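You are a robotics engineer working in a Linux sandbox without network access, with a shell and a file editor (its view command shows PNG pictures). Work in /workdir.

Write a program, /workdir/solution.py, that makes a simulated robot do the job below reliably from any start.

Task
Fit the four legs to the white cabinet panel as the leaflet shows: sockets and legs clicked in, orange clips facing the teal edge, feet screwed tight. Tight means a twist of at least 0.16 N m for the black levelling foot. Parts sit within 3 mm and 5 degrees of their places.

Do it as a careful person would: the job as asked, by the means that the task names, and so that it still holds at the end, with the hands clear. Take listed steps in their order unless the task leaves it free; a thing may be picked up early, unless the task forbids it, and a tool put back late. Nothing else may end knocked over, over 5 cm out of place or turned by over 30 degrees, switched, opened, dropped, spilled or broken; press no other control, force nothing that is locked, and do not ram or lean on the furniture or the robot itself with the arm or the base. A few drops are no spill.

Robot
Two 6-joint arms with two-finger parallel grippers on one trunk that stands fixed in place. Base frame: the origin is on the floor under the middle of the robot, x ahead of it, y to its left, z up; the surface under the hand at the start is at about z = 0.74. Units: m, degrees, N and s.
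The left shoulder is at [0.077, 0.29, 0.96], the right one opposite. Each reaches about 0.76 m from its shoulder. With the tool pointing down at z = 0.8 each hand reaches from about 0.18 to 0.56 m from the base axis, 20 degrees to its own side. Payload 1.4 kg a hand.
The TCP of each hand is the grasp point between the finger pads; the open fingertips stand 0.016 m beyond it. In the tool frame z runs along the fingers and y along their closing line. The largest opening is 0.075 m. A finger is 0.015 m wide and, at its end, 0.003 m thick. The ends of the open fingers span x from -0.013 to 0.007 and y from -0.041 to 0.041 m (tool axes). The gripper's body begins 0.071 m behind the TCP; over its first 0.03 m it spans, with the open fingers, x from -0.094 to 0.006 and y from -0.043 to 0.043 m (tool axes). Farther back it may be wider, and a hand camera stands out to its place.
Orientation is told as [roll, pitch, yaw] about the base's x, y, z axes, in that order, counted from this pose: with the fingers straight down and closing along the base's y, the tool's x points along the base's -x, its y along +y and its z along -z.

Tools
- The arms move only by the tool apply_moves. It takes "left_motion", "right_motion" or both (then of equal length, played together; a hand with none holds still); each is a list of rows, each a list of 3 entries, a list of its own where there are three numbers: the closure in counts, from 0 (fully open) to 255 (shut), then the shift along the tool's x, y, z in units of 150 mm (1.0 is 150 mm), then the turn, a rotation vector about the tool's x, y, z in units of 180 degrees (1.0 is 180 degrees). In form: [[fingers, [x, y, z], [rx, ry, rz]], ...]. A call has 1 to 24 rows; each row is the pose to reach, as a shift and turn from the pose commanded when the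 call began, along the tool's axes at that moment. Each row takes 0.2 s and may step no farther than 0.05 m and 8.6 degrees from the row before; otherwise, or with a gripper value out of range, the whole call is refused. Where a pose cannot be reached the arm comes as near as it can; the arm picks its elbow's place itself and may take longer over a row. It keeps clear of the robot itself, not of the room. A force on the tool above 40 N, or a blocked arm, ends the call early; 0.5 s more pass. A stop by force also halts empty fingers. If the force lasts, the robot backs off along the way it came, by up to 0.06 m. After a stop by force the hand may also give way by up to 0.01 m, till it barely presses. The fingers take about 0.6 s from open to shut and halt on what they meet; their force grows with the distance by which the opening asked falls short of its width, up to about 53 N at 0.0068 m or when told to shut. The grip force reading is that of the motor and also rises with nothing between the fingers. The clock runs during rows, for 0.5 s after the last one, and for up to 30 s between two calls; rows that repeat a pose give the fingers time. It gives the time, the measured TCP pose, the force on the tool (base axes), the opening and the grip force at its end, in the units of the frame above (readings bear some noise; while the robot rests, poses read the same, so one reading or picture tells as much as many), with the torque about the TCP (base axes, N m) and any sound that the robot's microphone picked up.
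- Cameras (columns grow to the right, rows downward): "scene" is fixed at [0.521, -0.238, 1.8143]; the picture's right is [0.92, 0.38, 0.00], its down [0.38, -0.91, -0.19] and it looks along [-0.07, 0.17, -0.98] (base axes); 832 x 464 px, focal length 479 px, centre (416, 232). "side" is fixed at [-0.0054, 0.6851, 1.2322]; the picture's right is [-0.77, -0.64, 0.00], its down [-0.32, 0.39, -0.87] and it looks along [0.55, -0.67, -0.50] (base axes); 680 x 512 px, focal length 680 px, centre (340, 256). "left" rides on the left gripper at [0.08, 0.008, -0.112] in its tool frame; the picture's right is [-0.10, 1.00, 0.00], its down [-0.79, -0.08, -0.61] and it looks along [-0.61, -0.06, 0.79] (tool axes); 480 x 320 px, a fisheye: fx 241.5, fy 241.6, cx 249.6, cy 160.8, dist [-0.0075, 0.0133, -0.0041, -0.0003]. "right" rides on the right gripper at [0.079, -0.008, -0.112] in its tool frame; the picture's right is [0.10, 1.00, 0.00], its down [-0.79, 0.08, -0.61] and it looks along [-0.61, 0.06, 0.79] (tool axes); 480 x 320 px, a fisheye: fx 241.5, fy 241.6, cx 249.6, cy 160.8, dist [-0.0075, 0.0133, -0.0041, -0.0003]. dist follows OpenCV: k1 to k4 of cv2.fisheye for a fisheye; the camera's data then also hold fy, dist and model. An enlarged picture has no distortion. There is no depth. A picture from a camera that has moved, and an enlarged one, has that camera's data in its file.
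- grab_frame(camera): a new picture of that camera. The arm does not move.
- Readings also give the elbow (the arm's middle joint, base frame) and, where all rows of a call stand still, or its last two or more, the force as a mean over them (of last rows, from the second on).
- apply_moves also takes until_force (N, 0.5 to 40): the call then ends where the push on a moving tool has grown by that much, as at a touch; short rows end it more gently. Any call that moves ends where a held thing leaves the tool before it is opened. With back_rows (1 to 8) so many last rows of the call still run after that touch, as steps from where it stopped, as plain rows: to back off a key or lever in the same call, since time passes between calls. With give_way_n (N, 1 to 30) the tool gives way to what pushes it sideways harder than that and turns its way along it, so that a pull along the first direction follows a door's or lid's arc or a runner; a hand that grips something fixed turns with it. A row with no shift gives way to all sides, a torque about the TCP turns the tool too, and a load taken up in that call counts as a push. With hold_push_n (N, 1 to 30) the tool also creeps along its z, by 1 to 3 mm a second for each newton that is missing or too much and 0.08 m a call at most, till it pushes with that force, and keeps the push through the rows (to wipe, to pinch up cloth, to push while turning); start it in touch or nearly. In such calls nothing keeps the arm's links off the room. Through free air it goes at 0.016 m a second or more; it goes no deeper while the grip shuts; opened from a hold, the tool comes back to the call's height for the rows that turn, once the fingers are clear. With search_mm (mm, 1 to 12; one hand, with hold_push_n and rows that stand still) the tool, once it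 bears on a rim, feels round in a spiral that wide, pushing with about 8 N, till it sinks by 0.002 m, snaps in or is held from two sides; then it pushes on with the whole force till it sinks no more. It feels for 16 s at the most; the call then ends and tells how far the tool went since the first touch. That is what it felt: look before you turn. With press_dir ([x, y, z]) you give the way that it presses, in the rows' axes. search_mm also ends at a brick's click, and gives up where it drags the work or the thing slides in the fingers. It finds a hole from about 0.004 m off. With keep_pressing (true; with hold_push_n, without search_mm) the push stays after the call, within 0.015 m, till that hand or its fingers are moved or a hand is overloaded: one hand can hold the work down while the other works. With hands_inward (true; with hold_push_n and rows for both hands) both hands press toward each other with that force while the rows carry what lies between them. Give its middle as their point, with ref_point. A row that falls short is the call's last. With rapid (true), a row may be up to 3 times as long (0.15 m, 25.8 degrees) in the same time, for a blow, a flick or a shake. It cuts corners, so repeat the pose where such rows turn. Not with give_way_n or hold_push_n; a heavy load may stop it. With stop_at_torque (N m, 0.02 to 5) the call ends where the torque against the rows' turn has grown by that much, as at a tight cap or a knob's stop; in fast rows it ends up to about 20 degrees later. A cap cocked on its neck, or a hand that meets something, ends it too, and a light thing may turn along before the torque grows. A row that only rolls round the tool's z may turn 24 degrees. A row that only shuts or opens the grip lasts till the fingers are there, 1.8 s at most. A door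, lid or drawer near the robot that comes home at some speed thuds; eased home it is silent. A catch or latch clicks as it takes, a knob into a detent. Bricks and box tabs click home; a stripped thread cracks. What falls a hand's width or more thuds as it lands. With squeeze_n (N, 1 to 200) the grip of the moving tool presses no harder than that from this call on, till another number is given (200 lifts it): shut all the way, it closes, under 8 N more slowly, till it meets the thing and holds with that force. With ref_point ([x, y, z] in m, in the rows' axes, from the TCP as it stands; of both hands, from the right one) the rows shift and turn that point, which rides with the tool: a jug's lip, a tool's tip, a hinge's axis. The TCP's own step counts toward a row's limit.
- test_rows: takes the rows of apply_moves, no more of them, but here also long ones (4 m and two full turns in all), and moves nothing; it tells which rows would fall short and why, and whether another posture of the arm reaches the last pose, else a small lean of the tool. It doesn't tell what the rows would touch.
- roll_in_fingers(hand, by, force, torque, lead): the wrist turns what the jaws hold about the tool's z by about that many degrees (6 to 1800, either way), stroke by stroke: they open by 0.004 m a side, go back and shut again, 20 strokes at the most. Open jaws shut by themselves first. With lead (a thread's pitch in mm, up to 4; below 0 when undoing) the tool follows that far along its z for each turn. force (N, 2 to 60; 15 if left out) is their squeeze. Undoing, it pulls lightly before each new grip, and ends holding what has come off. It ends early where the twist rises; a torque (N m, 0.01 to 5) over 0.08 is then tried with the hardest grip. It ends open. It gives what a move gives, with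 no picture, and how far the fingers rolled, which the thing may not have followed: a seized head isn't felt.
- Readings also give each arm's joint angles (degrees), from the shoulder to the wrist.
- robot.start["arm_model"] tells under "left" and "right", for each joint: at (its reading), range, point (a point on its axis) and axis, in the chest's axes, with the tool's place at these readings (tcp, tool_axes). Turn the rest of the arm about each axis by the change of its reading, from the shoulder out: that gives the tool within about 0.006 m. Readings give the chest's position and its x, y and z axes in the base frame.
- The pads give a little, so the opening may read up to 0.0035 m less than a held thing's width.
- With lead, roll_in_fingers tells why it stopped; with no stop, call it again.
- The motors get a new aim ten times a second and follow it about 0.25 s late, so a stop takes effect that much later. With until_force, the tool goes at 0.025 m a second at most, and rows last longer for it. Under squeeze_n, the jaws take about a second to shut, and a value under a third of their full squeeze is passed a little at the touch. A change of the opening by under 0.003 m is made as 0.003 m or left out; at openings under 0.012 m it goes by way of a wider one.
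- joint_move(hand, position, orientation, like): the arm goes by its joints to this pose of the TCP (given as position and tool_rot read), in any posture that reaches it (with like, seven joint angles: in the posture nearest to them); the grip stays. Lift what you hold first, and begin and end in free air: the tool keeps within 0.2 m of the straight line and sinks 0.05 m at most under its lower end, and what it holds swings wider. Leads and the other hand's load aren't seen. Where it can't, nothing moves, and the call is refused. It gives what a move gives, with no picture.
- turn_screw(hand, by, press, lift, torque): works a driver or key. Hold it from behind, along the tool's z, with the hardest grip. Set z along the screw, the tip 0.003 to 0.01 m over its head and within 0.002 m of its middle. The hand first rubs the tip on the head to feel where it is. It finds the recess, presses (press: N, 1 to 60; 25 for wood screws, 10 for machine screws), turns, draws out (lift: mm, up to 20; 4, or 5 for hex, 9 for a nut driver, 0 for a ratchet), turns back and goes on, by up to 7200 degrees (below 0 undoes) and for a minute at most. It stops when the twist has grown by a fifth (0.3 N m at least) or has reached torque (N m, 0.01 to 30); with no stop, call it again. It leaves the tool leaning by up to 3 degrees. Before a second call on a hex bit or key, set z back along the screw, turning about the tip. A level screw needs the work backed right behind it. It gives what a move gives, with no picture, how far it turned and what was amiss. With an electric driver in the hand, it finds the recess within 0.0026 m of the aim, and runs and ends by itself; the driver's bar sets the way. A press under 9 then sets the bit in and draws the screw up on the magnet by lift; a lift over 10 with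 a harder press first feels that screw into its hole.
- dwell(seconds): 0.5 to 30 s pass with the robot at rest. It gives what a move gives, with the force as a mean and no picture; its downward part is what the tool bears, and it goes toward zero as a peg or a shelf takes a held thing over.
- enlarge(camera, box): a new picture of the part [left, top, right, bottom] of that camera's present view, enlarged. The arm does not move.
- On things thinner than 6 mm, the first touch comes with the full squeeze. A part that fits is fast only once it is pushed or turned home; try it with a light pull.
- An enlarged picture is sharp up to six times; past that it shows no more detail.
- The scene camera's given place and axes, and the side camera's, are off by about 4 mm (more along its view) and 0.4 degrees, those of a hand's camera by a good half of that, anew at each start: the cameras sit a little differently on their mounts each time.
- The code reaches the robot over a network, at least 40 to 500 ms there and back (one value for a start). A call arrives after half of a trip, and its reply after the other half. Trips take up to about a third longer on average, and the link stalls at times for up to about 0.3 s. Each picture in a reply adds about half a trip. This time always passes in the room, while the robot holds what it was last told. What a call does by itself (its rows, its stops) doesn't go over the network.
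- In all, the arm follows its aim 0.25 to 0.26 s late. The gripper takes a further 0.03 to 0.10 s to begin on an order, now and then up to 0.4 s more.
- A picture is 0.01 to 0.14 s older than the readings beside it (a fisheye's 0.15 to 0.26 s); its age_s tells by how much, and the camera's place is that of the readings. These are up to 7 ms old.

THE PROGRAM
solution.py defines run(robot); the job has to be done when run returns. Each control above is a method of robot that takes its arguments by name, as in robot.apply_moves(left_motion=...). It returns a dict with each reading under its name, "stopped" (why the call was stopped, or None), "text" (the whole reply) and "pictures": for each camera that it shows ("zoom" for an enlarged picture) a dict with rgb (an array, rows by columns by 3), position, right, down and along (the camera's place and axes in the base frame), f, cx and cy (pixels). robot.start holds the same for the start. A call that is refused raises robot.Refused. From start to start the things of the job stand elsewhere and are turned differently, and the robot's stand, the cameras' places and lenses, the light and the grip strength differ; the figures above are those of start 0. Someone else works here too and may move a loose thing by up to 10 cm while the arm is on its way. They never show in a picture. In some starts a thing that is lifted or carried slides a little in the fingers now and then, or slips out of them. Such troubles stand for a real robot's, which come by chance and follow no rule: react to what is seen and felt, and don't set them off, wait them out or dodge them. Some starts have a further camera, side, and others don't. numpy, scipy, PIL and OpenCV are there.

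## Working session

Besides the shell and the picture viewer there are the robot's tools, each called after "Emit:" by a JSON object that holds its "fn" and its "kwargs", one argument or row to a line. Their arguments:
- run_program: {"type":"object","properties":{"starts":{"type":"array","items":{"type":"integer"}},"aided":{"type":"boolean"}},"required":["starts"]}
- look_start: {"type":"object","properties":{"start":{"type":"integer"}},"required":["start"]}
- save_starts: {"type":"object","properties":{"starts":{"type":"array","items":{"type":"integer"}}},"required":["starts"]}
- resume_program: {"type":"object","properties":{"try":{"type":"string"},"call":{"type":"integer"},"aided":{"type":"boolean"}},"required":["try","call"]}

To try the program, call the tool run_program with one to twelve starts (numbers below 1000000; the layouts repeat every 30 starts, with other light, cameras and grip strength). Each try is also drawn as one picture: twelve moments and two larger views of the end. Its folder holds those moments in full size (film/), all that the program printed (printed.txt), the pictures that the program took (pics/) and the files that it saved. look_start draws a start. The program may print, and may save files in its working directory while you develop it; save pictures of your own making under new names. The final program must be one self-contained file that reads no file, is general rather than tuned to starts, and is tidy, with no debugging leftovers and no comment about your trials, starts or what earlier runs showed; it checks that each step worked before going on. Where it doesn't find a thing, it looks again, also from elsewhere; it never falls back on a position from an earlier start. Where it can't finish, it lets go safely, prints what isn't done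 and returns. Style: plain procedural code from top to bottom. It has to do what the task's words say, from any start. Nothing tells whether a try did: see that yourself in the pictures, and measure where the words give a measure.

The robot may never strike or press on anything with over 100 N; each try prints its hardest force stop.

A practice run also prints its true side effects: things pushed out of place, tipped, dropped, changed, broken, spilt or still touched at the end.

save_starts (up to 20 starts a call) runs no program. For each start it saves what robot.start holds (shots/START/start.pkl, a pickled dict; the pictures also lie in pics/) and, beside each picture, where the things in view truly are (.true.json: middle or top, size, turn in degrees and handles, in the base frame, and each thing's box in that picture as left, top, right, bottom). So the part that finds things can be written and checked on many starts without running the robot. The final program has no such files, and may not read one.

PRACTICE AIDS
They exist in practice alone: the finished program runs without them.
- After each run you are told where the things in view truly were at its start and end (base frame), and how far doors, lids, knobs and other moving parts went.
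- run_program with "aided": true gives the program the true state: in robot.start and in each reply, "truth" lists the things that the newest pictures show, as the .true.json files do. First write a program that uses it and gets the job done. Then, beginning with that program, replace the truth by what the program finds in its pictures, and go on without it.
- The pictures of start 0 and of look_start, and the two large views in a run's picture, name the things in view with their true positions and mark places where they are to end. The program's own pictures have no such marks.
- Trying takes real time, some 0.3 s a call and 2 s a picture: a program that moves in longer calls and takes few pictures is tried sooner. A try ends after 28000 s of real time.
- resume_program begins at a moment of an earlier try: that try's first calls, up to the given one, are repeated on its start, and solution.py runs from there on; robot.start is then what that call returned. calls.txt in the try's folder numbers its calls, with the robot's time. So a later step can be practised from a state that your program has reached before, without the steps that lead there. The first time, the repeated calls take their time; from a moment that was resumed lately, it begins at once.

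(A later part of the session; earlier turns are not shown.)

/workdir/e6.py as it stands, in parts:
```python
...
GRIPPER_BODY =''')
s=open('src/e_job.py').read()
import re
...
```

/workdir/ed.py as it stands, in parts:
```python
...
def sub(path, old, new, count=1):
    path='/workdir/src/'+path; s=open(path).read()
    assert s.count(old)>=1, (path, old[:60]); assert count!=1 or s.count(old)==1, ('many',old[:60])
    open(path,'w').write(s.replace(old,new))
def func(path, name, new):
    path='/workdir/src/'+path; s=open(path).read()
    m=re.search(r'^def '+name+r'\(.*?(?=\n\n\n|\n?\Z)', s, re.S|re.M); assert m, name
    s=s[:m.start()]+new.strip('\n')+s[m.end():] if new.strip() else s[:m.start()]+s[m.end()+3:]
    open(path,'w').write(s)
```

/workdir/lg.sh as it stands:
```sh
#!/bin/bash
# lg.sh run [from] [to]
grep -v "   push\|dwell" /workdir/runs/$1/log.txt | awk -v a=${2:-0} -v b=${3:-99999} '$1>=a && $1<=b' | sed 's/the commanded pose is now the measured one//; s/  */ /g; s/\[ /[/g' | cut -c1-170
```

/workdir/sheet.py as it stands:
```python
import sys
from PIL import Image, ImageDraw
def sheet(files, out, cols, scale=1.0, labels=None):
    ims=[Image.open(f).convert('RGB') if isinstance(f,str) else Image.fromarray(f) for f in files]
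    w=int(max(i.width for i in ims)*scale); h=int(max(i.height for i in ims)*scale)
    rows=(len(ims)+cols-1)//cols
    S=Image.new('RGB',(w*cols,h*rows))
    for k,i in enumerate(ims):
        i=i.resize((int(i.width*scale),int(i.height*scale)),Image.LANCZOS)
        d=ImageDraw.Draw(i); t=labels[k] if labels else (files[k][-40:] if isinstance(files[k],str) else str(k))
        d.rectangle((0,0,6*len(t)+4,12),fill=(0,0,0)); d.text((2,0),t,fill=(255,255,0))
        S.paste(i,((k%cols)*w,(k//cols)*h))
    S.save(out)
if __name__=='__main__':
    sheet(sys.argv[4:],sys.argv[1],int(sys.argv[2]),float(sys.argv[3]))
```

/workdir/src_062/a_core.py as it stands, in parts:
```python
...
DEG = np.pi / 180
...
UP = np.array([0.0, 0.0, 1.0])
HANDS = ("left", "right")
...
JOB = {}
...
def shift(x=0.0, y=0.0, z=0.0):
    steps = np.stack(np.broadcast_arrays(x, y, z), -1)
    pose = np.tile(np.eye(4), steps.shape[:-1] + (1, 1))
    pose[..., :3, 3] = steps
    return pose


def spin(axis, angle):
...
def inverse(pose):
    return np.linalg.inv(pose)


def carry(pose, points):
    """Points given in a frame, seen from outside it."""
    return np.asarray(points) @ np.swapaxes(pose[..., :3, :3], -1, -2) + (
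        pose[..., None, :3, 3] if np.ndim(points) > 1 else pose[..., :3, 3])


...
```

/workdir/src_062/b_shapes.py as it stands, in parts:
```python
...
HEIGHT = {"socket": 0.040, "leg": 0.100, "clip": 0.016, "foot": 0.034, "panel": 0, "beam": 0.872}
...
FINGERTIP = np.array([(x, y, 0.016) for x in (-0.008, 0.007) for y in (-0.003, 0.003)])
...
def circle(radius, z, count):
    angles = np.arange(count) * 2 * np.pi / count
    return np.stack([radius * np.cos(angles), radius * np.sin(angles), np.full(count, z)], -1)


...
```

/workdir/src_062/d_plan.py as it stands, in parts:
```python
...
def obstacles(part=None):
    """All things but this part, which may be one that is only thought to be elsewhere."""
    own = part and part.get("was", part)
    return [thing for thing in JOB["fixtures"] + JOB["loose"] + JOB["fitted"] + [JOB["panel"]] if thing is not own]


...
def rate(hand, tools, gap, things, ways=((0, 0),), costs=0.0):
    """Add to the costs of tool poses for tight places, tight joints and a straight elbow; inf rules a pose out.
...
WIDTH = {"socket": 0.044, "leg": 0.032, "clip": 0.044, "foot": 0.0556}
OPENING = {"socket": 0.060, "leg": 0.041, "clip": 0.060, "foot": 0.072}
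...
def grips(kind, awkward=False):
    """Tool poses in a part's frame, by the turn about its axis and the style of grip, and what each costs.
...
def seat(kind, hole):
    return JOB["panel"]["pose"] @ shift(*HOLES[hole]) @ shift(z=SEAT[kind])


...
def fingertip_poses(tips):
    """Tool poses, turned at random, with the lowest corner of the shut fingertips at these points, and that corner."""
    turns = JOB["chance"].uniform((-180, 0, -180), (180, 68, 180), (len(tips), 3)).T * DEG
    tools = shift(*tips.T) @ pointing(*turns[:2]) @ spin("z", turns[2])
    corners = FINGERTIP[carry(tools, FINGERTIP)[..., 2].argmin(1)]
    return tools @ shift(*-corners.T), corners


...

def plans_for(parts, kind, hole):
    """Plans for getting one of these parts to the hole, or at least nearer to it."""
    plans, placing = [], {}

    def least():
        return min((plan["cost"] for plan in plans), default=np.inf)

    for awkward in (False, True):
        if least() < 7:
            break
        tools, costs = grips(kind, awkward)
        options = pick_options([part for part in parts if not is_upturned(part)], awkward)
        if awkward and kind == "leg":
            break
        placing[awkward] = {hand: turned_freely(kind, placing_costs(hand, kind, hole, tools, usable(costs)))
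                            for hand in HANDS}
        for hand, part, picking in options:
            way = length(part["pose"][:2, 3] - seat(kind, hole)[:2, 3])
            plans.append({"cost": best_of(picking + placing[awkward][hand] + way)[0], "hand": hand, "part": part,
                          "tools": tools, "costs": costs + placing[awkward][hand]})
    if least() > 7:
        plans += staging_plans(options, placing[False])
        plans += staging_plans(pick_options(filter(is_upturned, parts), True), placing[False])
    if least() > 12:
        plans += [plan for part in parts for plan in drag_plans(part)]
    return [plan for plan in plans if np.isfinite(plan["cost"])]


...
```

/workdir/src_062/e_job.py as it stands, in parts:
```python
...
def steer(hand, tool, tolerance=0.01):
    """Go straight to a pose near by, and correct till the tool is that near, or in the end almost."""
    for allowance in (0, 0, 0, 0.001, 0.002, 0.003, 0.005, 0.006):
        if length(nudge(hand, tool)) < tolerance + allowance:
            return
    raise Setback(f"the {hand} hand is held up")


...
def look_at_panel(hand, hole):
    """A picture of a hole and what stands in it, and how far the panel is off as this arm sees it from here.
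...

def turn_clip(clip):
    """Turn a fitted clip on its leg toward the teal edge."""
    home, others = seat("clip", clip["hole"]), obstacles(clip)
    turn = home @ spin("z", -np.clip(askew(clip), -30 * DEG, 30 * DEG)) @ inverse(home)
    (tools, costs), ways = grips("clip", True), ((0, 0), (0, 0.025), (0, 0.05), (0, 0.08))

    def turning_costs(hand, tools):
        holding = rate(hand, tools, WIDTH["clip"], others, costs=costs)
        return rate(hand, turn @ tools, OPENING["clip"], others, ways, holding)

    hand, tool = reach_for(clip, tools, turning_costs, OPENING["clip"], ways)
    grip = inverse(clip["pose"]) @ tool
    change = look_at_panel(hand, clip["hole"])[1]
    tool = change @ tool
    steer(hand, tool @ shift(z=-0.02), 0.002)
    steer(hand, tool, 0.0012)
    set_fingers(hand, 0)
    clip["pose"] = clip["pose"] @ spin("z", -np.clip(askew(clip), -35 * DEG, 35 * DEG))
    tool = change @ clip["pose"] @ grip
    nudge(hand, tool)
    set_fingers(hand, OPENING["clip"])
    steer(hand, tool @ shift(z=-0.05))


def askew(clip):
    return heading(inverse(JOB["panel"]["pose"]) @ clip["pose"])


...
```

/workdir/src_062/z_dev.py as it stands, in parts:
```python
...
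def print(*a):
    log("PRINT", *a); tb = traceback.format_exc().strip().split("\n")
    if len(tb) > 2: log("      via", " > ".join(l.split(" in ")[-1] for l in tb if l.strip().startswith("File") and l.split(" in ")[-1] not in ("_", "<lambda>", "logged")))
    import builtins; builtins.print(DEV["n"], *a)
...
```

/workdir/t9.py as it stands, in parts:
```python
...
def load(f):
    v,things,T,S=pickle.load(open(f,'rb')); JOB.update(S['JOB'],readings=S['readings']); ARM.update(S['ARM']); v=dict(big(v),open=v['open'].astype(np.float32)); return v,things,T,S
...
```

Emit:
{"fn": "resume_program", "kwargs": {
  "try": "063_start223",
  "call": 723,
  "aided": true
}}

```text
start 223: the program ran to its end; ended at 1451 s after 7 calls; force stops 0; side effects: none; picture: runs/065_start223/film.png
truly, at the start (base frame, m): white cabinet panel middle [0.535, -0.139, 0.749], turned -95.0 degrees; orange plinth clip middle [0.709, 0.235, 0.748], turned 122.0 degrees; orange plinth clip middle [0.361, -0.449, 0.748], turned -60.0 degrees; black leg socket middle [0.561, 0.208, 0.76], turned 56.0 degrees; grey cabinet leg middle [0.313, 0.137, 0.756], turned -112.0 degrees; black levelling foot middle [0.295, 0.011, 0.757], turned -55.0 degrees; black leg socket middle [0.332, -0.199, 0.76], turned 51.0 degrees; grey cabinet leg middle [0.496, -0.446, 0.756], turned -21.0 degrees; black levelling foot middle [0.401, -0.348, 0.757], turned -102.0 degrees; black leg socket middle [0.668, 0.142, 0.76], turned 66.0 degrees; grey cabinet leg middle [0.408, 0.109, 0.756], turned 145.0 degrees; black levelling foot middle [0.372, 0.228, 0.757], turned 14.0 degrees; black leg socket middle [0.58, -0.347, 0.764], turned -90.0 degrees; grey cabinet leg middle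 [0.712, -0.46, 0.756], turned -133.0 degrees; black levelling foot middle [0.319, -0.31, 0.757], turned -80.0 degrees; socket rack middle [0.535, 0.087, 0.748], turned -90.0 degrees
truly, at the end (base frame, m): white cabinet panel middle [0.534, -0.139, 0.749], turned -96.0 degrees; orange plinth clip middle [0.454, -0.244, 0.794], turned 17.0 degrees; orange plinth clip middle [0.463, -0.026, 0.794], turned -95.0 degrees; black leg socket middle [0.472, -0.027, 0.766], turned 30.0 degrees; grey cabinet leg middle [0.472, -0.027, 0.813], turned 149.0 degrees; black levelling foot middle [0.621, -0.042, 0.859], turned -171.0 degrees; black leg socket middle [0.601, -0.251, 0.766], turned -44.0 degrees; grey cabinet leg middle [0.601, -0.251, 0.813], turned 120.0 degrees; black levelling foot middle [0.401, -0.348, 0.757], turned -102.0 degrees; black leg socket middle [0.452, -0.236, 0.766], turned 26.0 degrees; grey cabinet leg middle [0.621, -0.042, 0.813], turned 148.0 degrees; black levelling foot middle [0.372, 0.228, 0.757], turned 14.0 degrees; black leg socket middle [0.621, -0.042, 0.766], turned -30.0 degrees; grey cabinet leg middle [0.452, -0.236, 0.813], turned -79.0 degrees; black levelling foot middle [0.319, -0.31, 0.757], turned -80.0 degrees; bar handle middle [0.451, -0.617, 0.894], turned -91.0 degrees
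```

```bash
cd /workdir; R=runs/$(ls runs | tail -1); cut -c1-600 $R/log.txt
```

```text
586 [([0.454, -0.244, 0.794], 17.0), ([0.463, -0.026, 0.794], -95.0)]
587 [ 16.8  59.   37.6  44.4 -39.  -40.1] [624.9 -45.6 922.6]
587 [array([-31.6,  17.6,  71.3,  62.2, -19.5, -20. ]), array([-31.6,  17.6,  71.3,  62.2, -19.5, -20. ]), array([-80., -10., 105.,  80.,   0.,   0.])]
591 [([0.454, -0.244, 0.794], 17.0), ([0.463, -0.026, 0.794], -95.0)]
591 END t 1349
```

```bash
cd /workdir; cat > t66.py <<'EOF'
exec(open('t9.py').read().split("if __name__")[0])
import re
def probe(f,angles,holes=(2,3)):
    v,things,T,S=load(f); JOB['setbacks']=0
    for clip in [p for p in JOB['fitted'] if p['kind']=='clip']:
        out=[]
        for a in angles:
            clip['pose']=seat('clip',clip['hole'])@spin('z',a*DEG)
            home, others = seat("clip", clip["hole"]), obstacles(clip)
            turn = home @ spin("z", -np.clip(askew(clip), -30 * DEG, 30 * DEG)) @ inverse(home)
            (tools, costs), ways = grips("clip", True), ((0, 0), (0, 0.025), (0, 0.05), (0, 0.08))
            tools=clip['pose']@tools; best=np.inf
            for hand in HANDS:
                holding = rate(hand, tools, WIDTH["clip"], others, costs=costs)
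                c=rate(hand, turn @ tools, OPENING["clip"], others, ways, holding)
                best=min(best,rate(hand,tools,OPENING['clip'],obstacles(),ways,c).min())
            out.append(round(best,1))
        print(f[5:17],clip['hole'],clip['pose'][:2,3]*1000,[float(x) for x in out],flush=True)
if __name__=='__main__':
  for R in sorted(glob.glob('runs/063_*'))[:]:
    fs=sorted(glob.glob(R+'/z_*_clip.pkl'))
    if fs and int(fs[-1].split('_')[-2])>800: probe(fs[-1],(-150,-90,-42,-6,6,42,90,150))
EOF
timeout 570 python t66.py
```

```text
063_start222 2 [346.6  77.5] [0.6, 0.6, 8.2, 0.2, 0.2, 0.2, 0.2, 2.2]
063_start222 3 [ 329.1 -131.8] [2.2, 0.2, 0.2, 0.2, 0.2, inf, 0.7, 0.7]
063_start223 2 [474.9 -28.9] [18.3, 7.5, 18.3, 2.2, 4.4, 18.3, 18.3, 5.4]
063_start223 3 [ 450.9 -237.5] [0.2, 0.2, 0.5, 4.1, 18.4, inf, 1.5, 1.5]
063_start224 3 [574.1  -7.7] [inf, inf, inf, inf, inf, inf, inf, inf]
063_start224 2 [364.2  -5.6] [0.3, inf, 19.1, 0.2, 0.2, 0.3, 0.5, 2.5]
063_start226 3 [448.9 -30.5] [5.1, 3.0, 5.9, 3.4, 3.9, 18.3, 18.3, 18.3]
063_start226 2 [455.9 179.4] [1.5, 1.5, inf, 18.3, 18.4, 1.8, 0.3, 0.3]
063_start227 2 [563.9 124.9] [inf, inf, inf, 0.4, 0.2, inf, inf, inf]
063_start227 3 [354. 131.] [0.4, 1.1, 0.3, 0.2, 0.2, inf, inf, 0.2]
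063_start228 3 [405.1 -30.5] [8.3, 2.2, 4.1, 1.2, 0.8, 5.4, 3.3, 1.6]
063_start228 2 [412.1 179.4] [1.4, 1.4, inf, 4.3, 2.3, 0.2, 0.2, 0.2]
063_start229 2 [324.7  79.4] [5.0, 5.0, 6.0, 0.2, 0.2, 0.2, 0.2, 2.2]
063_start229 3 [ 303.  -129.5] [2.3, 0.2, 0.2, 0.2, 0.2, inf, 5.1, 5.1]
063_start230 3 [373.7 -72.8] [19.2, 0.8, 0.5, 0.2, 0.4, 6.1, 18.8, 0.2]
063_start230 2 [392.9 136.3] [0.2, 0.2, inf, 0.7, 1.6, 0.2, 0.2, 0.2]
063_start231 3 [ 528.4 -100.4] [inf, inf, inf, 0.2, 0.2, inf, inf, inf]
063_start231 2 [318.8 -86.2] [0.4, inf, inf, 0.5, 0.5, 0.2, inf, 3.9]
063_start232 2 [461.1  61. ] [2.5, 18.5, 18.5, 18.5, 18.5, 18.5, 18.5, 18.5]
063_start232 3 [ 462.7 -149. ] [0.3, 0.3, 0.5, 18.5, 18.5, inf, 0.2, 0.2]
063_start277 2 [272.7  82.7] [inf, inf, inf, 0.2, 0.2, 0.2, 0.2, 2.7]
063_start277 3 [ 263.3 -127.1] [2.4, 0.2, 0.2, 0.2, 0.2, 7.7, 8.2, 8.2]
```

```bash
cd /workdir; for R in runs/058_* runs/063_* runs/052_*; do echo -n "${R:5} "; grep -E "at_clip|STEP \('foot|STEP \(\)" $R/log.txt | sed -E 's/.*askew (-?[0-9.]+).*/\1/; s/.*STEP \(.foot.*/F/; s/.*STEP \(\).*/|/' | tr '\n' ' '; echo; done
```

```text
058_start210 | 1.2 -0.4 F F F F F | 0.8 0.1 | 
058_start211 | -0.8 -0.2 F F F F | -0.4 -0.6 | 
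058_start212 | 0.6 -3.0 -0.0 F F F F | 1.1 0.7 | 
058_start213 | 0.5 -0.3 F F F F | 0.4 0.1 | 
058_start214 | -0.7 -1.4 F F F F | 0.0 -1.0 | 
058_start215 | | 0.0 -1.1 F F F F | 1.0 -0.6 | 
058_start216 | 0.6 0.0 F F F F | 0.8 0.3 | 
058_start218 | -1.4 -0.5 -0.7 F F F F | -0.9 -0.3 | 
058_start219 | 0.7 1.0 F F F F | -0.1 0.1 | 
058_start221 | 0.7 0.9 F F F F | 1.3 0.4 | 
058_start233 | -0.5 -1.8 F F F F | -0.8 0.1 | 
058_start247 | | 
063_start222 | 0.3 -2.0 F F F F | 1.9 -3.3 -2.4 -1.6 | 
063_start223 | 0.6 -1.6 F F F F | -0.2 112.8 76.6 42.0 | 1.1 42.1 | 0.2 41.9 | 0.3 42.5 | 0.8 41.3 | -0.2 42.1 | 0.3 42.5 14.1 -1.7 | 
063_start224 | -0.5 -1.3 F F F F | 0.1 -0.9 -1.1 | 
063_start225 | 
063_start226 | 0.1 -3.5 -0.4 F F F F | -0.4 -0.5 | 
063_start227 | 0.8 -1.2 F F F F | -6.8 2.1 2.1 -0.3 | 
063_start228 | -0.6 -0.7 F F F F | -0.4 -0.7 | 
063_start229 | -0.9 -2.4 2.7 -1.3 F F F F | -0.7 -0.6 | 
063_start230 | 0.7 0.8 F F F F | 1.2 0.2 | 
063_start231 | -0.6 0.3 F F F F | -1.5 0.9 | 
063_start232 | 0.4 -0.9 F F F F | 1.1 -1.2 | 
063_start277 | 0.5 -0.3 F F F F | 1.2 -1.6 | 
052_start202 | -0.4 -1.3 F F F F | -0.6 -1.9 | 
052_start203 | 0.0 548       via persist > fit_part > face_edge > look_at_clip > look_at_panel 1.0 -0.4 F F F F F F F F F F F F F F | 
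052_start204 | 0.0 0.1 F F F F | -0.2 0.3 0.1 | 
052_start207 | 1.2 0.7 F F F F | 0.2 1.0 | 
052_start208 | -0.1 0.3 F F F F | 0.3 -0.3 1.4 | 
052_start209 | -0.5 -0.7 F F F F | -0.8 -0.4 | 
052_start217 | | 
052_start220 | -2.5 0.9 -1.5 F F F F | 2.2 -0.1 -1.4 | 
```

```bash
cd /workdir; cat ed.py; python - <<'EOF'
from ed import *
sub('src/d_plan.py','''def plans_for(parts, kind, hole):''','''def clip_touches(side):
    """Tool poses in a clip's frame in which the shut fingers just touch that end of its plate, and their costs.

    From a good pose they would touch it at much the same turn even if they were a little off.
    """
    tools = fingertip_poses(JOB["chance"].uniform((0.03, 0, -0.002), (0.05, 0, 0.008), (12000, 3)))[0]
    rims = [FINGERTIP[[0, 1, 3, 2]] * (1, 1 + 90 * back, 1) - np.outer((1.2, 1.2, 0, 0), (back, 0, 0)) - back * UP
            for back in np.arange(0, 0.02, 0.002)]
    skin = np.concatenate([np.linspace(rim, np.roll(rim, 1, 0), 6)[1:] for rim in rims]).reshape(-1, 3)
    points, touches = carry(tools, skin), []
    for offset in circle(0.003, 0, 6)[:, (0, 2, 1)]:
        x, y, z = np.moveaxis(points + offset, -1, 0)
        plate = np.interp(np.hypot(x, y), (0.0365, 0.0385, 0.0422, 0.0457), (9.5, 20.8, 31.4, 28.8), right=-180) * DEG
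        touches.append(np.where((z > 0) & (z < HEIGHT["clip"]), side * np.arctan2(y, x) - plate, np.pi).min(1))
    spread = np.std(touches, 0) / DEG
    good = (spread < 2.5) & (np.max(touches, 0) < 0)
    return spin("z", -side * np.mean(touches, 0)[good]) @ tools[good], spread[good]


def plans_for(parts, kind, hole):''')
func('src/e_job.py','turn_clip','''def turn_clip(clip):
    """Push a fitted clip round on its leg toward the teal edge, with the shut fingers on one end of its plate."""
    side, turn = np.sign(askew(clip)), -np.clip(askew(clip), -40 * DEG, 40 * DEG)
    (touches, costs), ways = clip_touches(side), ((0, 0), (0, 0.02), (0, 0.045), (0, 0.07))
    clear, turned = spin("z", side * 13 * DEG), dict(clip, pose=clip["pose"] @ spin("z", turn))

    def turning_costs(hand, _):
        pushing_costs = rate(hand, turned["pose"] @ touches, 0, obstacles(clip), costs=costs)
        return rate(hand, turned["pose"] @ clear @ touches, 0, obstacles(clip) + [turned], ways, pushing_costs)

    hand, tool = reach_for(clip, clear @ touches, turning_costs, 0, ways)
    touch, change = inverse(clip["pose"] @ clear) @ tool, look_at_panel(hand, clip["hole"])[1]
    steer(hand, change @ tool @ shift(z=-0.02), 0.002)
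    steer(hand, change @ tool, 0.0015)
    for angle in np.linspace(0, turn, int(abs(turn) / (12 * DEG)) + 2):
        steer(hand, change @ clip["pose"] @ spin("z", angle + side * DEG) @ touch, 0.0015)
    clip["pose"] = turned["pose"]
    tool = change @ clip["pose"] @ clear @ touch
    steer(hand, tool, 0.003)
    steer(hand, tool @ shift(z=-0.045))
''')
EOF
cat > t67.py <<'EOF'
exec(open('t9.py').read().split("if __name__")[0])
class Done(Exception): pass
def reach_for(part, tools, costs, gap, ways):
    tools = part["pose"] @ tools
    rated = np.array([rate(hand, tools, gap, obstacles(), ways, costs(hand, tools)) for hand in HANDS])
    raise Done(rated.min(),np.isfinite(rated).sum(),len(tools))
def probe(f,angles):
    v,things,T,S=load(f); JOB['setbacks']=0
    for clip in [p for p in JOB['fitted'] if p['kind']=='clip']:
        out=[]; t0=time.time()
        for a in angles:
            clip['pose']=seat('clip',clip['hole'])@spin('z',a*DEG)
            try: turn_clip(clip)
            except Done as d: out.append(f'{d.args[0]:.1f}/{d.args[1]}'); n=d.args[2]
        print(f[5:17],clip['hole'],clip['pose'][:2,3]*1000,*out,n,round(time.time()-t0),flush=True)
for s in (223,224,227,231,277,232):
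    probe(sorted(glob.glob(f'runs/063_start{s}/z_*_clip.pkl'))[-1],(-150,-90,-42,-6,6,42,90,150))
EOF
timeout 570 python t67.py
```

```text
import re
def sub(path, old, new, count=1):
    path='/workdir/src/'+path; s=open(path).read()
    assert s.count(old)>=1, (path, old[:60]); assert count!=1 or s.count(old)==1, ('many',old[:60])
    open(path,'w').write(s.replace(old,new))
def func(path, name, new):
    path='/workdir/src/'+path; s=open(path).read()
    m=re.search(r'^def '+name+r'\(.*?(?=\n\n\n|\n?\Z)', s, re.S|re.M); assert m, name
    s=s[:m.start()]+new.strip('\n')+s[m.end():] if new.strip() else s[:m.start()]+s[m.end()+3:]
    open(path,'w').write(s)
063_start223 2 [474.9 -28.9] 18.3/13 7.5/1 18.3/9 2.2/17 4.4/13 18.3/8 18.3/1 5.4/15 48 2
063_start223 3 [ 450.9 -237.5] 0.2/38 0.2/40 0.5/18 4.1/7 18.4/5 inf/0 1.5/13 1.5/17 48 2
063_start224 3 [574.1  -7.7] inf/0 inf/0 inf/0 inf/0 inf/0 inf/0 inf/0 inf/0 48 1
063_start224 2 [364.2  -5.6] 0.3/25 inf/0 19.1/1 0.2/26 0.2/30 0.3/25 0.5/15 2.5/6 48 2
063_start227 2 [563.9 124.9] inf/0 inf/0 inf/0 0.4/24 0.2/40 inf/0 inf/0 inf/0 48 2
063_start227 3 [354. 131.] 0.4/21 1.1/6 0.3/14 0.2/41 0.2/43 inf/0 inf/0 0.2/48 48 2
063_start231 3 [ 528.4 -100.4] inf/0 inf/0 inf/0 0.2/25 0.2/33 inf/0 inf/0 inf/0 48 2
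063_start231 2 [318.8 -86.2] 0.4/34 inf/0 inf/0 0.5/17 0.5/27 0.2/9 inf/0 3.9/6 48 2
063_start277 2 [272.7  82.7] inf/0 inf/0 inf/0 0.2/61 0.2/69 0.2/55 0.2/53 2.7/8 48 2
063_start277 3 [ 263.3 -127.1] 2.4/13 0.2/58 0.2/62 0.2/68 0.2/60 7.7/4 8.2/1 8.2/1 48 2
063_start232 2 [461.1  61. ] 2.5/20 18.5/1 18.5/7 18.5/10 18.5/10 18.5/8 18.5/3 18.5/15 48 2
063_start232 3 [ 462.7 -149. ] 0.3/29 0.3/25 0.5/21 18.5/9 18.5/7 inf/0 0.2/17 0.2/31 48 2Traceback (most recent call last):
  File "<stdin>", line 2, in <module>
  File "/workdir/ed.py", line 3, in sub
    path='/workdir/src/'+path; s=open(path).read()
                                 ~~~~^^^^^^
FileNotFoundError: [Errno 2] No such file or directory: '/workdir/src/src/d_plan.py'
```

```bash
cd /workdir; python - <<'EOF'
from ed import *
sub('d_plan.py','''def plans_for(parts, kind, hole):''','''def clip_touches(side):
    """Tool poses in a clip's frame in which the shut fingers just touch that end of its plate, and their costs.

    From a good pose they would touch it at much the same turn even if they were a little off.
    """
    tools = fingertip_poses(JOB["chance"].uniform((0.03, 0, -0.002), (0.05, 0, 0.008), (12000, 3)))[0]
    rims = [FINGERTIP[[0, 1, 3, 2]] * (1, 1 + 90 * back, 1) - np.outer((1.2, 1.2, 0, 0), (back, 0, 0)) - back * UP
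            for back in np.arange(0, 0.02, 0.002)]
    skin = np.concatenate([np.linspace(rim, np.roll(rim, 1, 0), 6)[1:] for rim in rims]).reshape(-1, 3)
    points, touches = carry(tools, skin), []
    for offset in circle(0.003, 0, 6)[:, (0, 2, 1)]:
        x, y, z = np.moveaxis(points + offset, -1, 0)
        plate = np.interp(np.hypot(x, y), (0.0365, 0.0385, 0.0422, 0.0457), (9.5, 20.8, 31.4, 28.8), right=-180) * DEG
        touches.append(np.where((z > 0) & (z < HEIGHT["clip"]), side * np.arctan2(y, x) - plate, np.pi).min(1))
    spread = np.std(touches, 0) / DEG
    good = (spread < 2.5) & (np.max(touches, 0) < 0)
    return spin("z", -side * np.mean(touches, 0)[good]) @ tools[good], spread[good]


def plans_for(parts, kind, hole):''')
func('e_job.py','turn_clip','''def turn_clip(clip):
    """Push a fitted clip round on its leg toward the teal edge, with the shut fingers on one end of its plate."""
    side, turn = np.sign(askew(clip)), -np.clip(askew(clip), -40 * DEG, 40 * DEG)
    (touches, costs), ways = clip_touches(side), ((0, 0), (0, 0.02), (0, 0.045), (0, 0.07))
    clear, turned = spin("z", side * 13 * DEG), dict(clip, pose=clip["pose"] @ spin("z", turn))

    def turning_costs(hand, _):
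        pushing_costs = rate(hand, turned["pose"] @ touches, 0, obstacles(clip), costs=costs)
        return rate(hand, turned["pose"] @ clear @ touches, 0, obstacles(clip) + [turned], ways, pushing_costs)

    hand, tool = reach_for(clip, clear @ touches, turning_costs, 0, ways)
    touch, change = inverse(clip["pose"] @ clear) @ tool, look_at_panel(hand, clip["hole"])[1]
    steer(hand, change @ tool @ shift(z=-0.02), 0.002)
    steer(hand, change @ tool, 0.0015)
    for angle in np.linspace(0, turn, int(abs(turn) / (12 * DEG)) + 2):
        steer(hand, change @ clip["pose"] @ spin("z", angle + side * DEG) @ touch, 0.0015)
    clip["pose"] = turned["pose"]
    tool = change @ clip["pose"] @ clear @ touch
    steer(hand, tool, 0.003)
    steer(hand, tool @ shift(z=-0.045))
''')
EOF
timeout 570 python t67.py
```

```text
063_start223 2 [474.9 -28.9] 1.9/4 0.5/94 0.3/388 0.1/917 0.2/648 0.4/196 1.7/60 2.1/12 6013 9
063_start223 3 [ 450.9 -237.5] 0.4/43 0.9/179 0.6/311 0.1/814 0.0/614 0.1/323 0.7/304 1.6/9 5923 10
063_start224 3 [574.1  -7.7] inf/0 1.1/27 0.4/86 0.3/338 2.2/55 15.7/2 inf/0 11.0/3 5980 7
063_start224 2 [364.2  -5.6] inf/0 1.0/76 0.4/239 0.1/601 0.4/510 0.8/208 0.8/112 4.5/8 5934 10
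063_start227 2 [563.9 124.9] 16.2/1 inf/0 6.5/2 1.3/63 0.3/253 0.7/64 1.4/30 inf/0 5881 7
063_start227 3 [354. 131.] 6.7/2 0.8/180 0.7/317 0.4/583 0.2/315 0.3/88 1.4/15 11.9/1 6079 10
063_start231 3 [ 528.4 -100.4] inf/0 1.5/30 0.3/78 0.3/335 1.1/98 3.4/7 inf/0 inf/0 6019 7
063_start231 2 [318.8 -86.2] inf/0 7.1/3 1.7/32 0.8/170 0.4/572 0.9/276 0.7/142 inf/0 6054 10
063_start277 2 [272.7  82.7] 6.1/5 1.0/118 0.1/103 0.1/229 0.6/114 1.1/66 0.6/154 3.2/5 6036 11
063_start277 3 [ 263.3 -127.1] 2.7/4 0.7/223 0.7/106 0.3/138 0.1/185 0.3/83 0.9/104 1.5/11 5988 10
063_start232 2 [461.1  61. ] 5.3/3 0.5/138 0.1/336 0.0/820 0.1/764 0.4/210 1.6/47 1.1/27 5987 9
063_start232 3 [ 462.7 -149. ] 0.9/32 1.4/124 0.5/301 0.2/836 0.1/597 0.1/345 0.3/208 13.0/4 5987 9
```

```bash
cd /workdir; python - <<'EOF'
from ed import *
sub('e_job.py','''    side, turn = np.sign(askew(clip)), -np.clip(askew(clip), -40 * DEG, 40 * DEG)
''','''    side = np.sign(askew(clip))
    turn = -side * min(abs(askew(clip)), (35 - 3 * JOB["setbacks"]) * DEG)
''')
EOF
sed -i 's/JOB\[.setbacks.\]=0/JOB["setbacks"]=int(sys.argv[1])/; s/(223,224,227,231,277,232)/(224,227,231)/; s/(-150,-90,-42,-6,6,42,90,150)/(-170,-140,-110,-80,-50,-20,20,50,80,110,140,170)/' t67.py; timeout 280 python t67.py 0 & timeout 280 python t67.py 6 > o1.txt; wait; cat o1.txt
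```

```text
063_start224 3 [574.1  -7.7] inf/0 inf/0 2.4/9 1.2/58 0.4/104 0.4/204 3.1/18 19.9/1 inf/0 inf/0 inf/0 4.8/14 5913 12
063_start224 2 [364.2  -5.6] 8.9/3 6.3/4 1.3/38 0.7/113 0.1/249 0.0/422 0.6/384 1.1/215 0.9/130 3.3/22 8.3/2 0.6/45 5947 27
063_start227 2 [563.9 124.9] 2.3/15 inf/0 inf/0 inf/0 17.9/1 2.4/25 0.7/142 0.4/60 0.8/54 3.3/6 7.6/1 inf/0 5931 15
063_start227 3 [354. 131.] 0.5/12 9.8/4 1.4/57 0.4/198 0.7/273 0.5/459 0.2/193 0.2/86 1.2/53 4.3/16 inf/0 3.5/13 6034 25
063_start231 3 [ 528.4 -100.4] inf/0 12.3/1 2.7/13 1.2/72 0.3/85 0.1/189 1.4/38 13.5/2 inf/0 inf/0 inf/0 2.1/15 5947 14
063_start231 2 [318.8 -86.2] 4.5/3 inf/0 10.3/4 8.7/8 3.4/30 0.9/87 0.7/431 1.0/253 0.8/177 0.7/31 inf/0 16.9/1 6045 23
063_start224 3 [574.1  -7.7] inf/0 6.9/7 2.4/46 1.2/109 0.1/189 0.3/266 3.1/28 20.0/3 inf/0 12.8/4 4.6/16 1.2/96 5913 12
063_start224 2 [364.2  -5.6] 2.2/44 4.5/19 1.3/167 0.7/279 0.1/403 0.0/534 0.6/486 0.6/354 0.1/258 3.0/70 1.4/61 0.4/229 5947 28
063_start227 2 [563.9 124.9] 1.0/70 5.6/17 21.5/2 inf/0 18.0/2 2.4/39 0.7/194 0.3/156 0.8/117 2.6/38 5.4/12 inf/0 5931 14
063_start227 3 [354. 131.] 0.5/94 2.1/25 1.4/105 0.3/287 0.6/373 0.5/562 0.2/272 0.1/234 0.6/196 1.5/102 10.4/15 1.6/96 6034 26
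063_start231 3 [ 528.4 -100.4] inf/0 6.9/24 2.3/61 1.2/122 0.1/208 0.1/235 1.4/55 13.5/3 inf/0 9.1/2 3.5/18 0.7/88 5947 15
063_start231 2 [318.8 -86.2] 2.2/73 9.4/7 3.7/79 2.5/101 3.4/89 0.9/163 0.7/552 0.7/408 0.3/310 0.7/88 7.5/10 2.4/46 6045 24
```

```bash
cd /workdir; ./lg.sh 063_start277 415 600 | grep -v wide; echo; ./lg.sh 063_start232 385 445| grep -v wide; echo; ./lg.sh 063_start224 365 470| grep -v wide
```

```text
421 shut 0.0285 tilt 33
426 in_hand share 0.99 found 70 moved [-1.7 0.2 1.8] [-0.2 -1.5 -0.6] err[-2.5 -1.1 -1.5] tilt 88/88
431 plan right 1.0 [360. -40. 774.] tilt 90 
438 look_at share 0.82 found 153 moved [-1. -1.5 5.4] 3deg err[-4.5 -3.9 5.4] tilt 87/90
444 shut 0.0301 tilt 19
447 in_hand share 0.96 found 69 moved [-4.1 0.5 7.2] [0. -2.7 0.1] err[0.4 -0.4 -0.2] tilt 89/90
452 in_hand share 0.73 found 63 moved [-2.2 0.5 -8.4] [0.3 -7.8 0.9] err[-17.4 15.6 2.1] tilt 9/19
454 narrow 3
454 at_hole share 1.00 found 45 moved [-1.4 0.3 0. ] [-0. 0. 0.1] | socket 1.00 19 top [-0.1 1. 0.2] tilt 0.1
457 enters True [-0.6 -3.1 -18.6] tilt 78
458 sinks True [-0.6 -1.5 1.1]
469 at_hole share 1.00 found 66 moved [1.2 -0.1 -0.4] [0.1 0.2 -0.1] | leg 0.50 143 top [-1. -1.6 8.7] tilt 1.7
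469 PRINT Setback: the leg does not stand in its place.
469 via persist > fit_part > click_leg > look_at_hole > see_fitted
476 survey ccfffflll panel [345.4 -27.5] 179.4 off [-10.6 2.5 0. ]
476 STEP ('leg', 1) t 1011
479 at_hole share 1.00 found 58 moved [0.6 -0.7 -0.7] [0.4 0. 0.1] | leg 0.35 153 top [1.8 -0. 9.8] tilt 1.2
479 PRINT Setback: the leg does not stand in its place.
479 via persist > fit_part > click_leg > look_at_hole > see_fitted
486 survey ccfffflll panel [345.4 -27.5] 179.4 off [-10.6 2.5 0. ]
486 STEP ('leg', 1) t 1029
486 plan right 3.0 [413.2 -191.6 789.2] tilt 6 
490 look_at share 0.91 found 120 moved [24.9 -2.6 -28.2] 84deg err[0.7 1.2 2. ] tilt 88/86
490 plan right 8.3 [184.8 -354.9 755.8] tilt 91 stage [335.4 -55.4]
493 look_at share 0.92 found 134 moved [-1. -1.6 1.8] 1deg err[-0.6 -2. 1.6] tilt 90/90
498 shut 0.0307 tilt 27
504 in_hand share 0.96 found 102 moved [0.5 0.4 0.1] [0.1 1. -0.4] err[0.5 0.9 0.6] tilt 90/90
508 plan right 4.2 [300. -20. 774.] tilt 90 
511 look_at share 0.82 found 154 moved [-3.4 -2.4 0.5] 2deg err[-1.9 0.1 0.5] tilt 89/90
515 shut 0.031 tilt 24
518 in_hand share 0.98 found 58 moved [-2.3 0.9 0.9] [-0.1 -0.9 -0.3] err[-0.4 -0.2 0.3] tilt 89/90
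522 in_hand share 0.97 found 61 moved [-1.1 0. 1.9] [0.1 -0.9 0.3] err[2. -0.6 -1.1] tilt 2/1
524 narrow 1
524 at_hole share 1.00 found 130 moved [1.7 -2.8 1.3] [0. -0.2 -0.1] | socket 0.58 19 top [-0.3 -1.1 0.2] tilt 0.4
529 enters True [-0.8 -0.2 -6.9] tilt 69
530 sinks True [-1. 0.1 0.5]
537 at_hole share 1.00 found 43 moved [-0.7 0.6 0.1] [-0.1 0. 0.1] | leg 0.93 150 top [3.5 1.8 4.5] tilt 3.0
542 ! ['heard: snap']
542 pressed [-1.9 -0.5 -2. ] tilt 5
551 survey ccffffll panel [345.4 -27.6] 179.4 off [-10.6 2.5 0. ]
551 STEP ('leg', 2) t 1161
551 plan right 3.3 [412.9 -191.8 789.2] tilt 5 
555 look_at share 0.16 found 111 moved [18.5 -17.1 -17.8] 88deg err[-6. -13.3 12.4] tilt 93/86
555 PRINT Setback: the leg is not where it was.
555 via persist > fit_part > pick > approach > look_at
562 survey ccffffll panel [345.4 -27.6] 179.4 off [-10.6 2.5 0. ]
562 STEP ('leg', 2) t 1186
562 plan right 5.0 [506.1 -207.4 755.4] tilt 91 
566 look_at share 0.93 found 149 moved [-1.2 -2.3 0.1] 2deg err[-0.4 -2.2 -0.5] tilt 89/90
573 shut 0.0304 tilt 14
577 in_hand share 0.93 found 98 moved [-0.8 0.8 -0.4] [0.1 0.4 -0.2] err[-0.2 0.6 -0. ] tilt 89/90
582 in_hand share 0.92 found 96 moved [0. -0.2 -0.2] [-0.1 0.8 0.2] err[-1.7 -0.6 -0.3] tilt 1/1
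583 at_hole share 1.00 found 38 moved [-0.8 -1.1 -0.1] [0. 0.1 0.3] | socket 1.00 68 top [0.1 1.6 1.4] tilt 0.7
590 enters True [0.5 -0.1 -5.8] tilt 76
591 sinks True [0.3 -0.1 0.2]

389 shut 0.0307 tilt 8
395 in_hand share 0.73 found 57 moved [-4. 1. 7.7] [0. -0.1 -1.4] err[2.8 2.2 -6.3] tilt 91/88
399 plan right 1.1 [380. -260. 756.] tilt 90 
402 look_at share 0.99 found 124 moved [-5.9 -4.3 -2.4] 1deg err[-1. -1.4 -2.4] tilt 90/90
411 shut 0.031 tilt 15
414 in_hand share 0.94 found 98 moved [1.3 -0.1 -3.2] [-0.2 -2.2 0.7] err[-1.4 -0.9 1.7] tilt 87/90
417 in_hand share 0.88 found 99 moved [0. 0.1 1.1] [0. 3.5 -0.3] err[-2.6 -0.3 3.5] tilt 5/5
418 at_hole share 0.97 found 78 moved [2.2 -1.6 0.3] [0.4 -0.4 -0. ] | socket 0.49 97 top [1. -0.4 2.1] tilt 0.8
418 PRINT Setback: the socket does not stand in its place.
418 via persist > fit_part > insert > look_at_hole > see_fitted
423 in_hand share 0.87 found 100 moved [0.1 -0. 0.4] [0.1 -0.9 -0.3] err[-0.6 -1.3 -1.6] tilt 89/89
435 survey ccffffl panel [544. -42.7] -177.3 off [-3. -2.8 0. ]
435 STEP ('leg', 3) t 802
435 plan right 1.1 [522.2 -21.3 773.4] tilt 91 
439 look_at share 0.84 found 154 moved [-0.8 0.8 0.4] 2deg err[-0.6 1.3 -0.3] tilt 89/90
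445 shut 0.0305 tilt 22

369 shut 0.031 tilt 6
372 in_hand share 0.94 found 95 moved [-1. -0.1 -1.8] [0.1 1.8 -1. ] err[0.7 -0.4 0.6] tilt 90/90
376 in_hand share 0.96 found 95 moved [-0.1 -0.2 -0.1] [-0. -0.1 0.1] err[-2.1 -0.8 -0.8] tilt 4/4
377 at_hole share 1.00 found 115 moved [-4.1 -0.8 -0.7] [0.1 -0.1 -0.1] | socket 0.94 64 top [0.3 -0.2 0.7] tilt 0.7
388 enters False [-3.3 4.8 4.3] tilt 84
400 enters False [-3.1 6.7 -0.2] tilt 84
411 enters False [-1.3 3.4 -0.1] tilt 84
422 enters False [-2.3 2.8 -0.7] tilt 84
434 enters False [-4.2 5. 0.2] tilt 84
439 in_hand share 0.92 found 94 moved [0. 0.2 -0.3] [-0.1 0.4 1. ] err[-1.5 0.6 -1.2] tilt 5/5
440 at_hole share 1.00 found 115 moved [-3.2 0.1 -0.8] [0.1 -0.1 0.1] | socket 0.92 66 top [0.4 -0.4 0.7] tilt 0.8
440 PRINT Setback: the left arm does not reach there.
440 via persist > fit_part > insert > enters > steer > nudge
443 in_hand share 0.94 found 95 moved [-0. 0.2 -0. ] [0. 0.1 -0.1] err[0.2 0.8 -0.9] tilt 90/89
457 survey ccffffll panel [470.5 63.5] -89.1 off [-2.5 4.5 0. ]
457 STEP ('leg', 2) t 827
457 plan left 5.2 [443.4 57.9 772.5] tilt 91 stage [520. 290.]
461 look_at share 0.80 found 146 moved [-0.9 -1.2 -2.4] 1deg err[-1.1 -0.8 -3.8] tilt 90/90
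465 shut 0.031 tilt 0
```

```bash
cd /workdir; ./lg.sh 063_start277 447 454;  ./lg.sh 063_start223 380 386; python sheet.py v/a.png 4 1 runs/063_start277/z_0447_hand.jpg runs/063_start277/z_0452_hand.jpg runs/063_start277/z_0454_hole.jpg runs/063_start277/z_0486_survey.jpg runs/063_start223/z_0380_hand.jpg runs/063_start223/z_0385_hand.jpg runs/063_start223/z_0428_hand.jpg runs/063_start232/z_0418_hole.jpg; python - <<'EOF'
from PIL import Image
im=Image.open('/workdir/v/a.png'); print(im.size)
from sheet import sheet
R='/workdir/runs/063_start'
sheet([R+x+'.jpg' for x in ('277/z_0447_hand','277/z_0452_hand','277/z_0454_hole','277/z_0555_at','223/z_0380_hand','223/z_0385_hand','223/z_0428_hand','232/z_0418_hole')],'/workdir/v/a.png',4,1)
EOF
```

```text
447 in_hand share 0.96 found 69 moved [-4.1 0.5 7.2] [0. -2.7 0.1] err[0.4 -0.4 -0.2] tilt 89/90
452 in_hand share 0.73 found 63 moved [-2.2 0.5 -8.4] [0.3 -7.8 0.9] err[-17.4 15.6 2.1] tilt 9/19
452 wide 0.77 56 m16 swing 8 near m14 m13
454 narrow 3
454 at_hole share 1.00 found 45 moved [-1.4 0.3 0. ] [-0. 0. 0.1] | socket 1.00 19 top [-0.1 1. 0.2] tilt 0.1
380 in_hand share 0.92 found 36 moved [4.5 0.2 3.1] [-0.6 10. -0.6] err[-0.5 6. -1.9] tilt 79/89
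380 wide 0.94 34 m16 swing 11 near m19 m15
385 in_hand share 0.85 found 38 moved [-4.2 0.1 7.7] [0.5 -1.3 0.5] err[4. -6.2 -2.4] tilt 2/12
385 wide 0.82 55 m20 swing 9 near m17 m16
386 at_hole share 0.97 found 31 moved [0.3 0.6 -0.1] [0. -0. 0.1] | socket 0.34 26 top [0.6 -0.3 -0. ] tilt 0.0
(6696, 1866)
```

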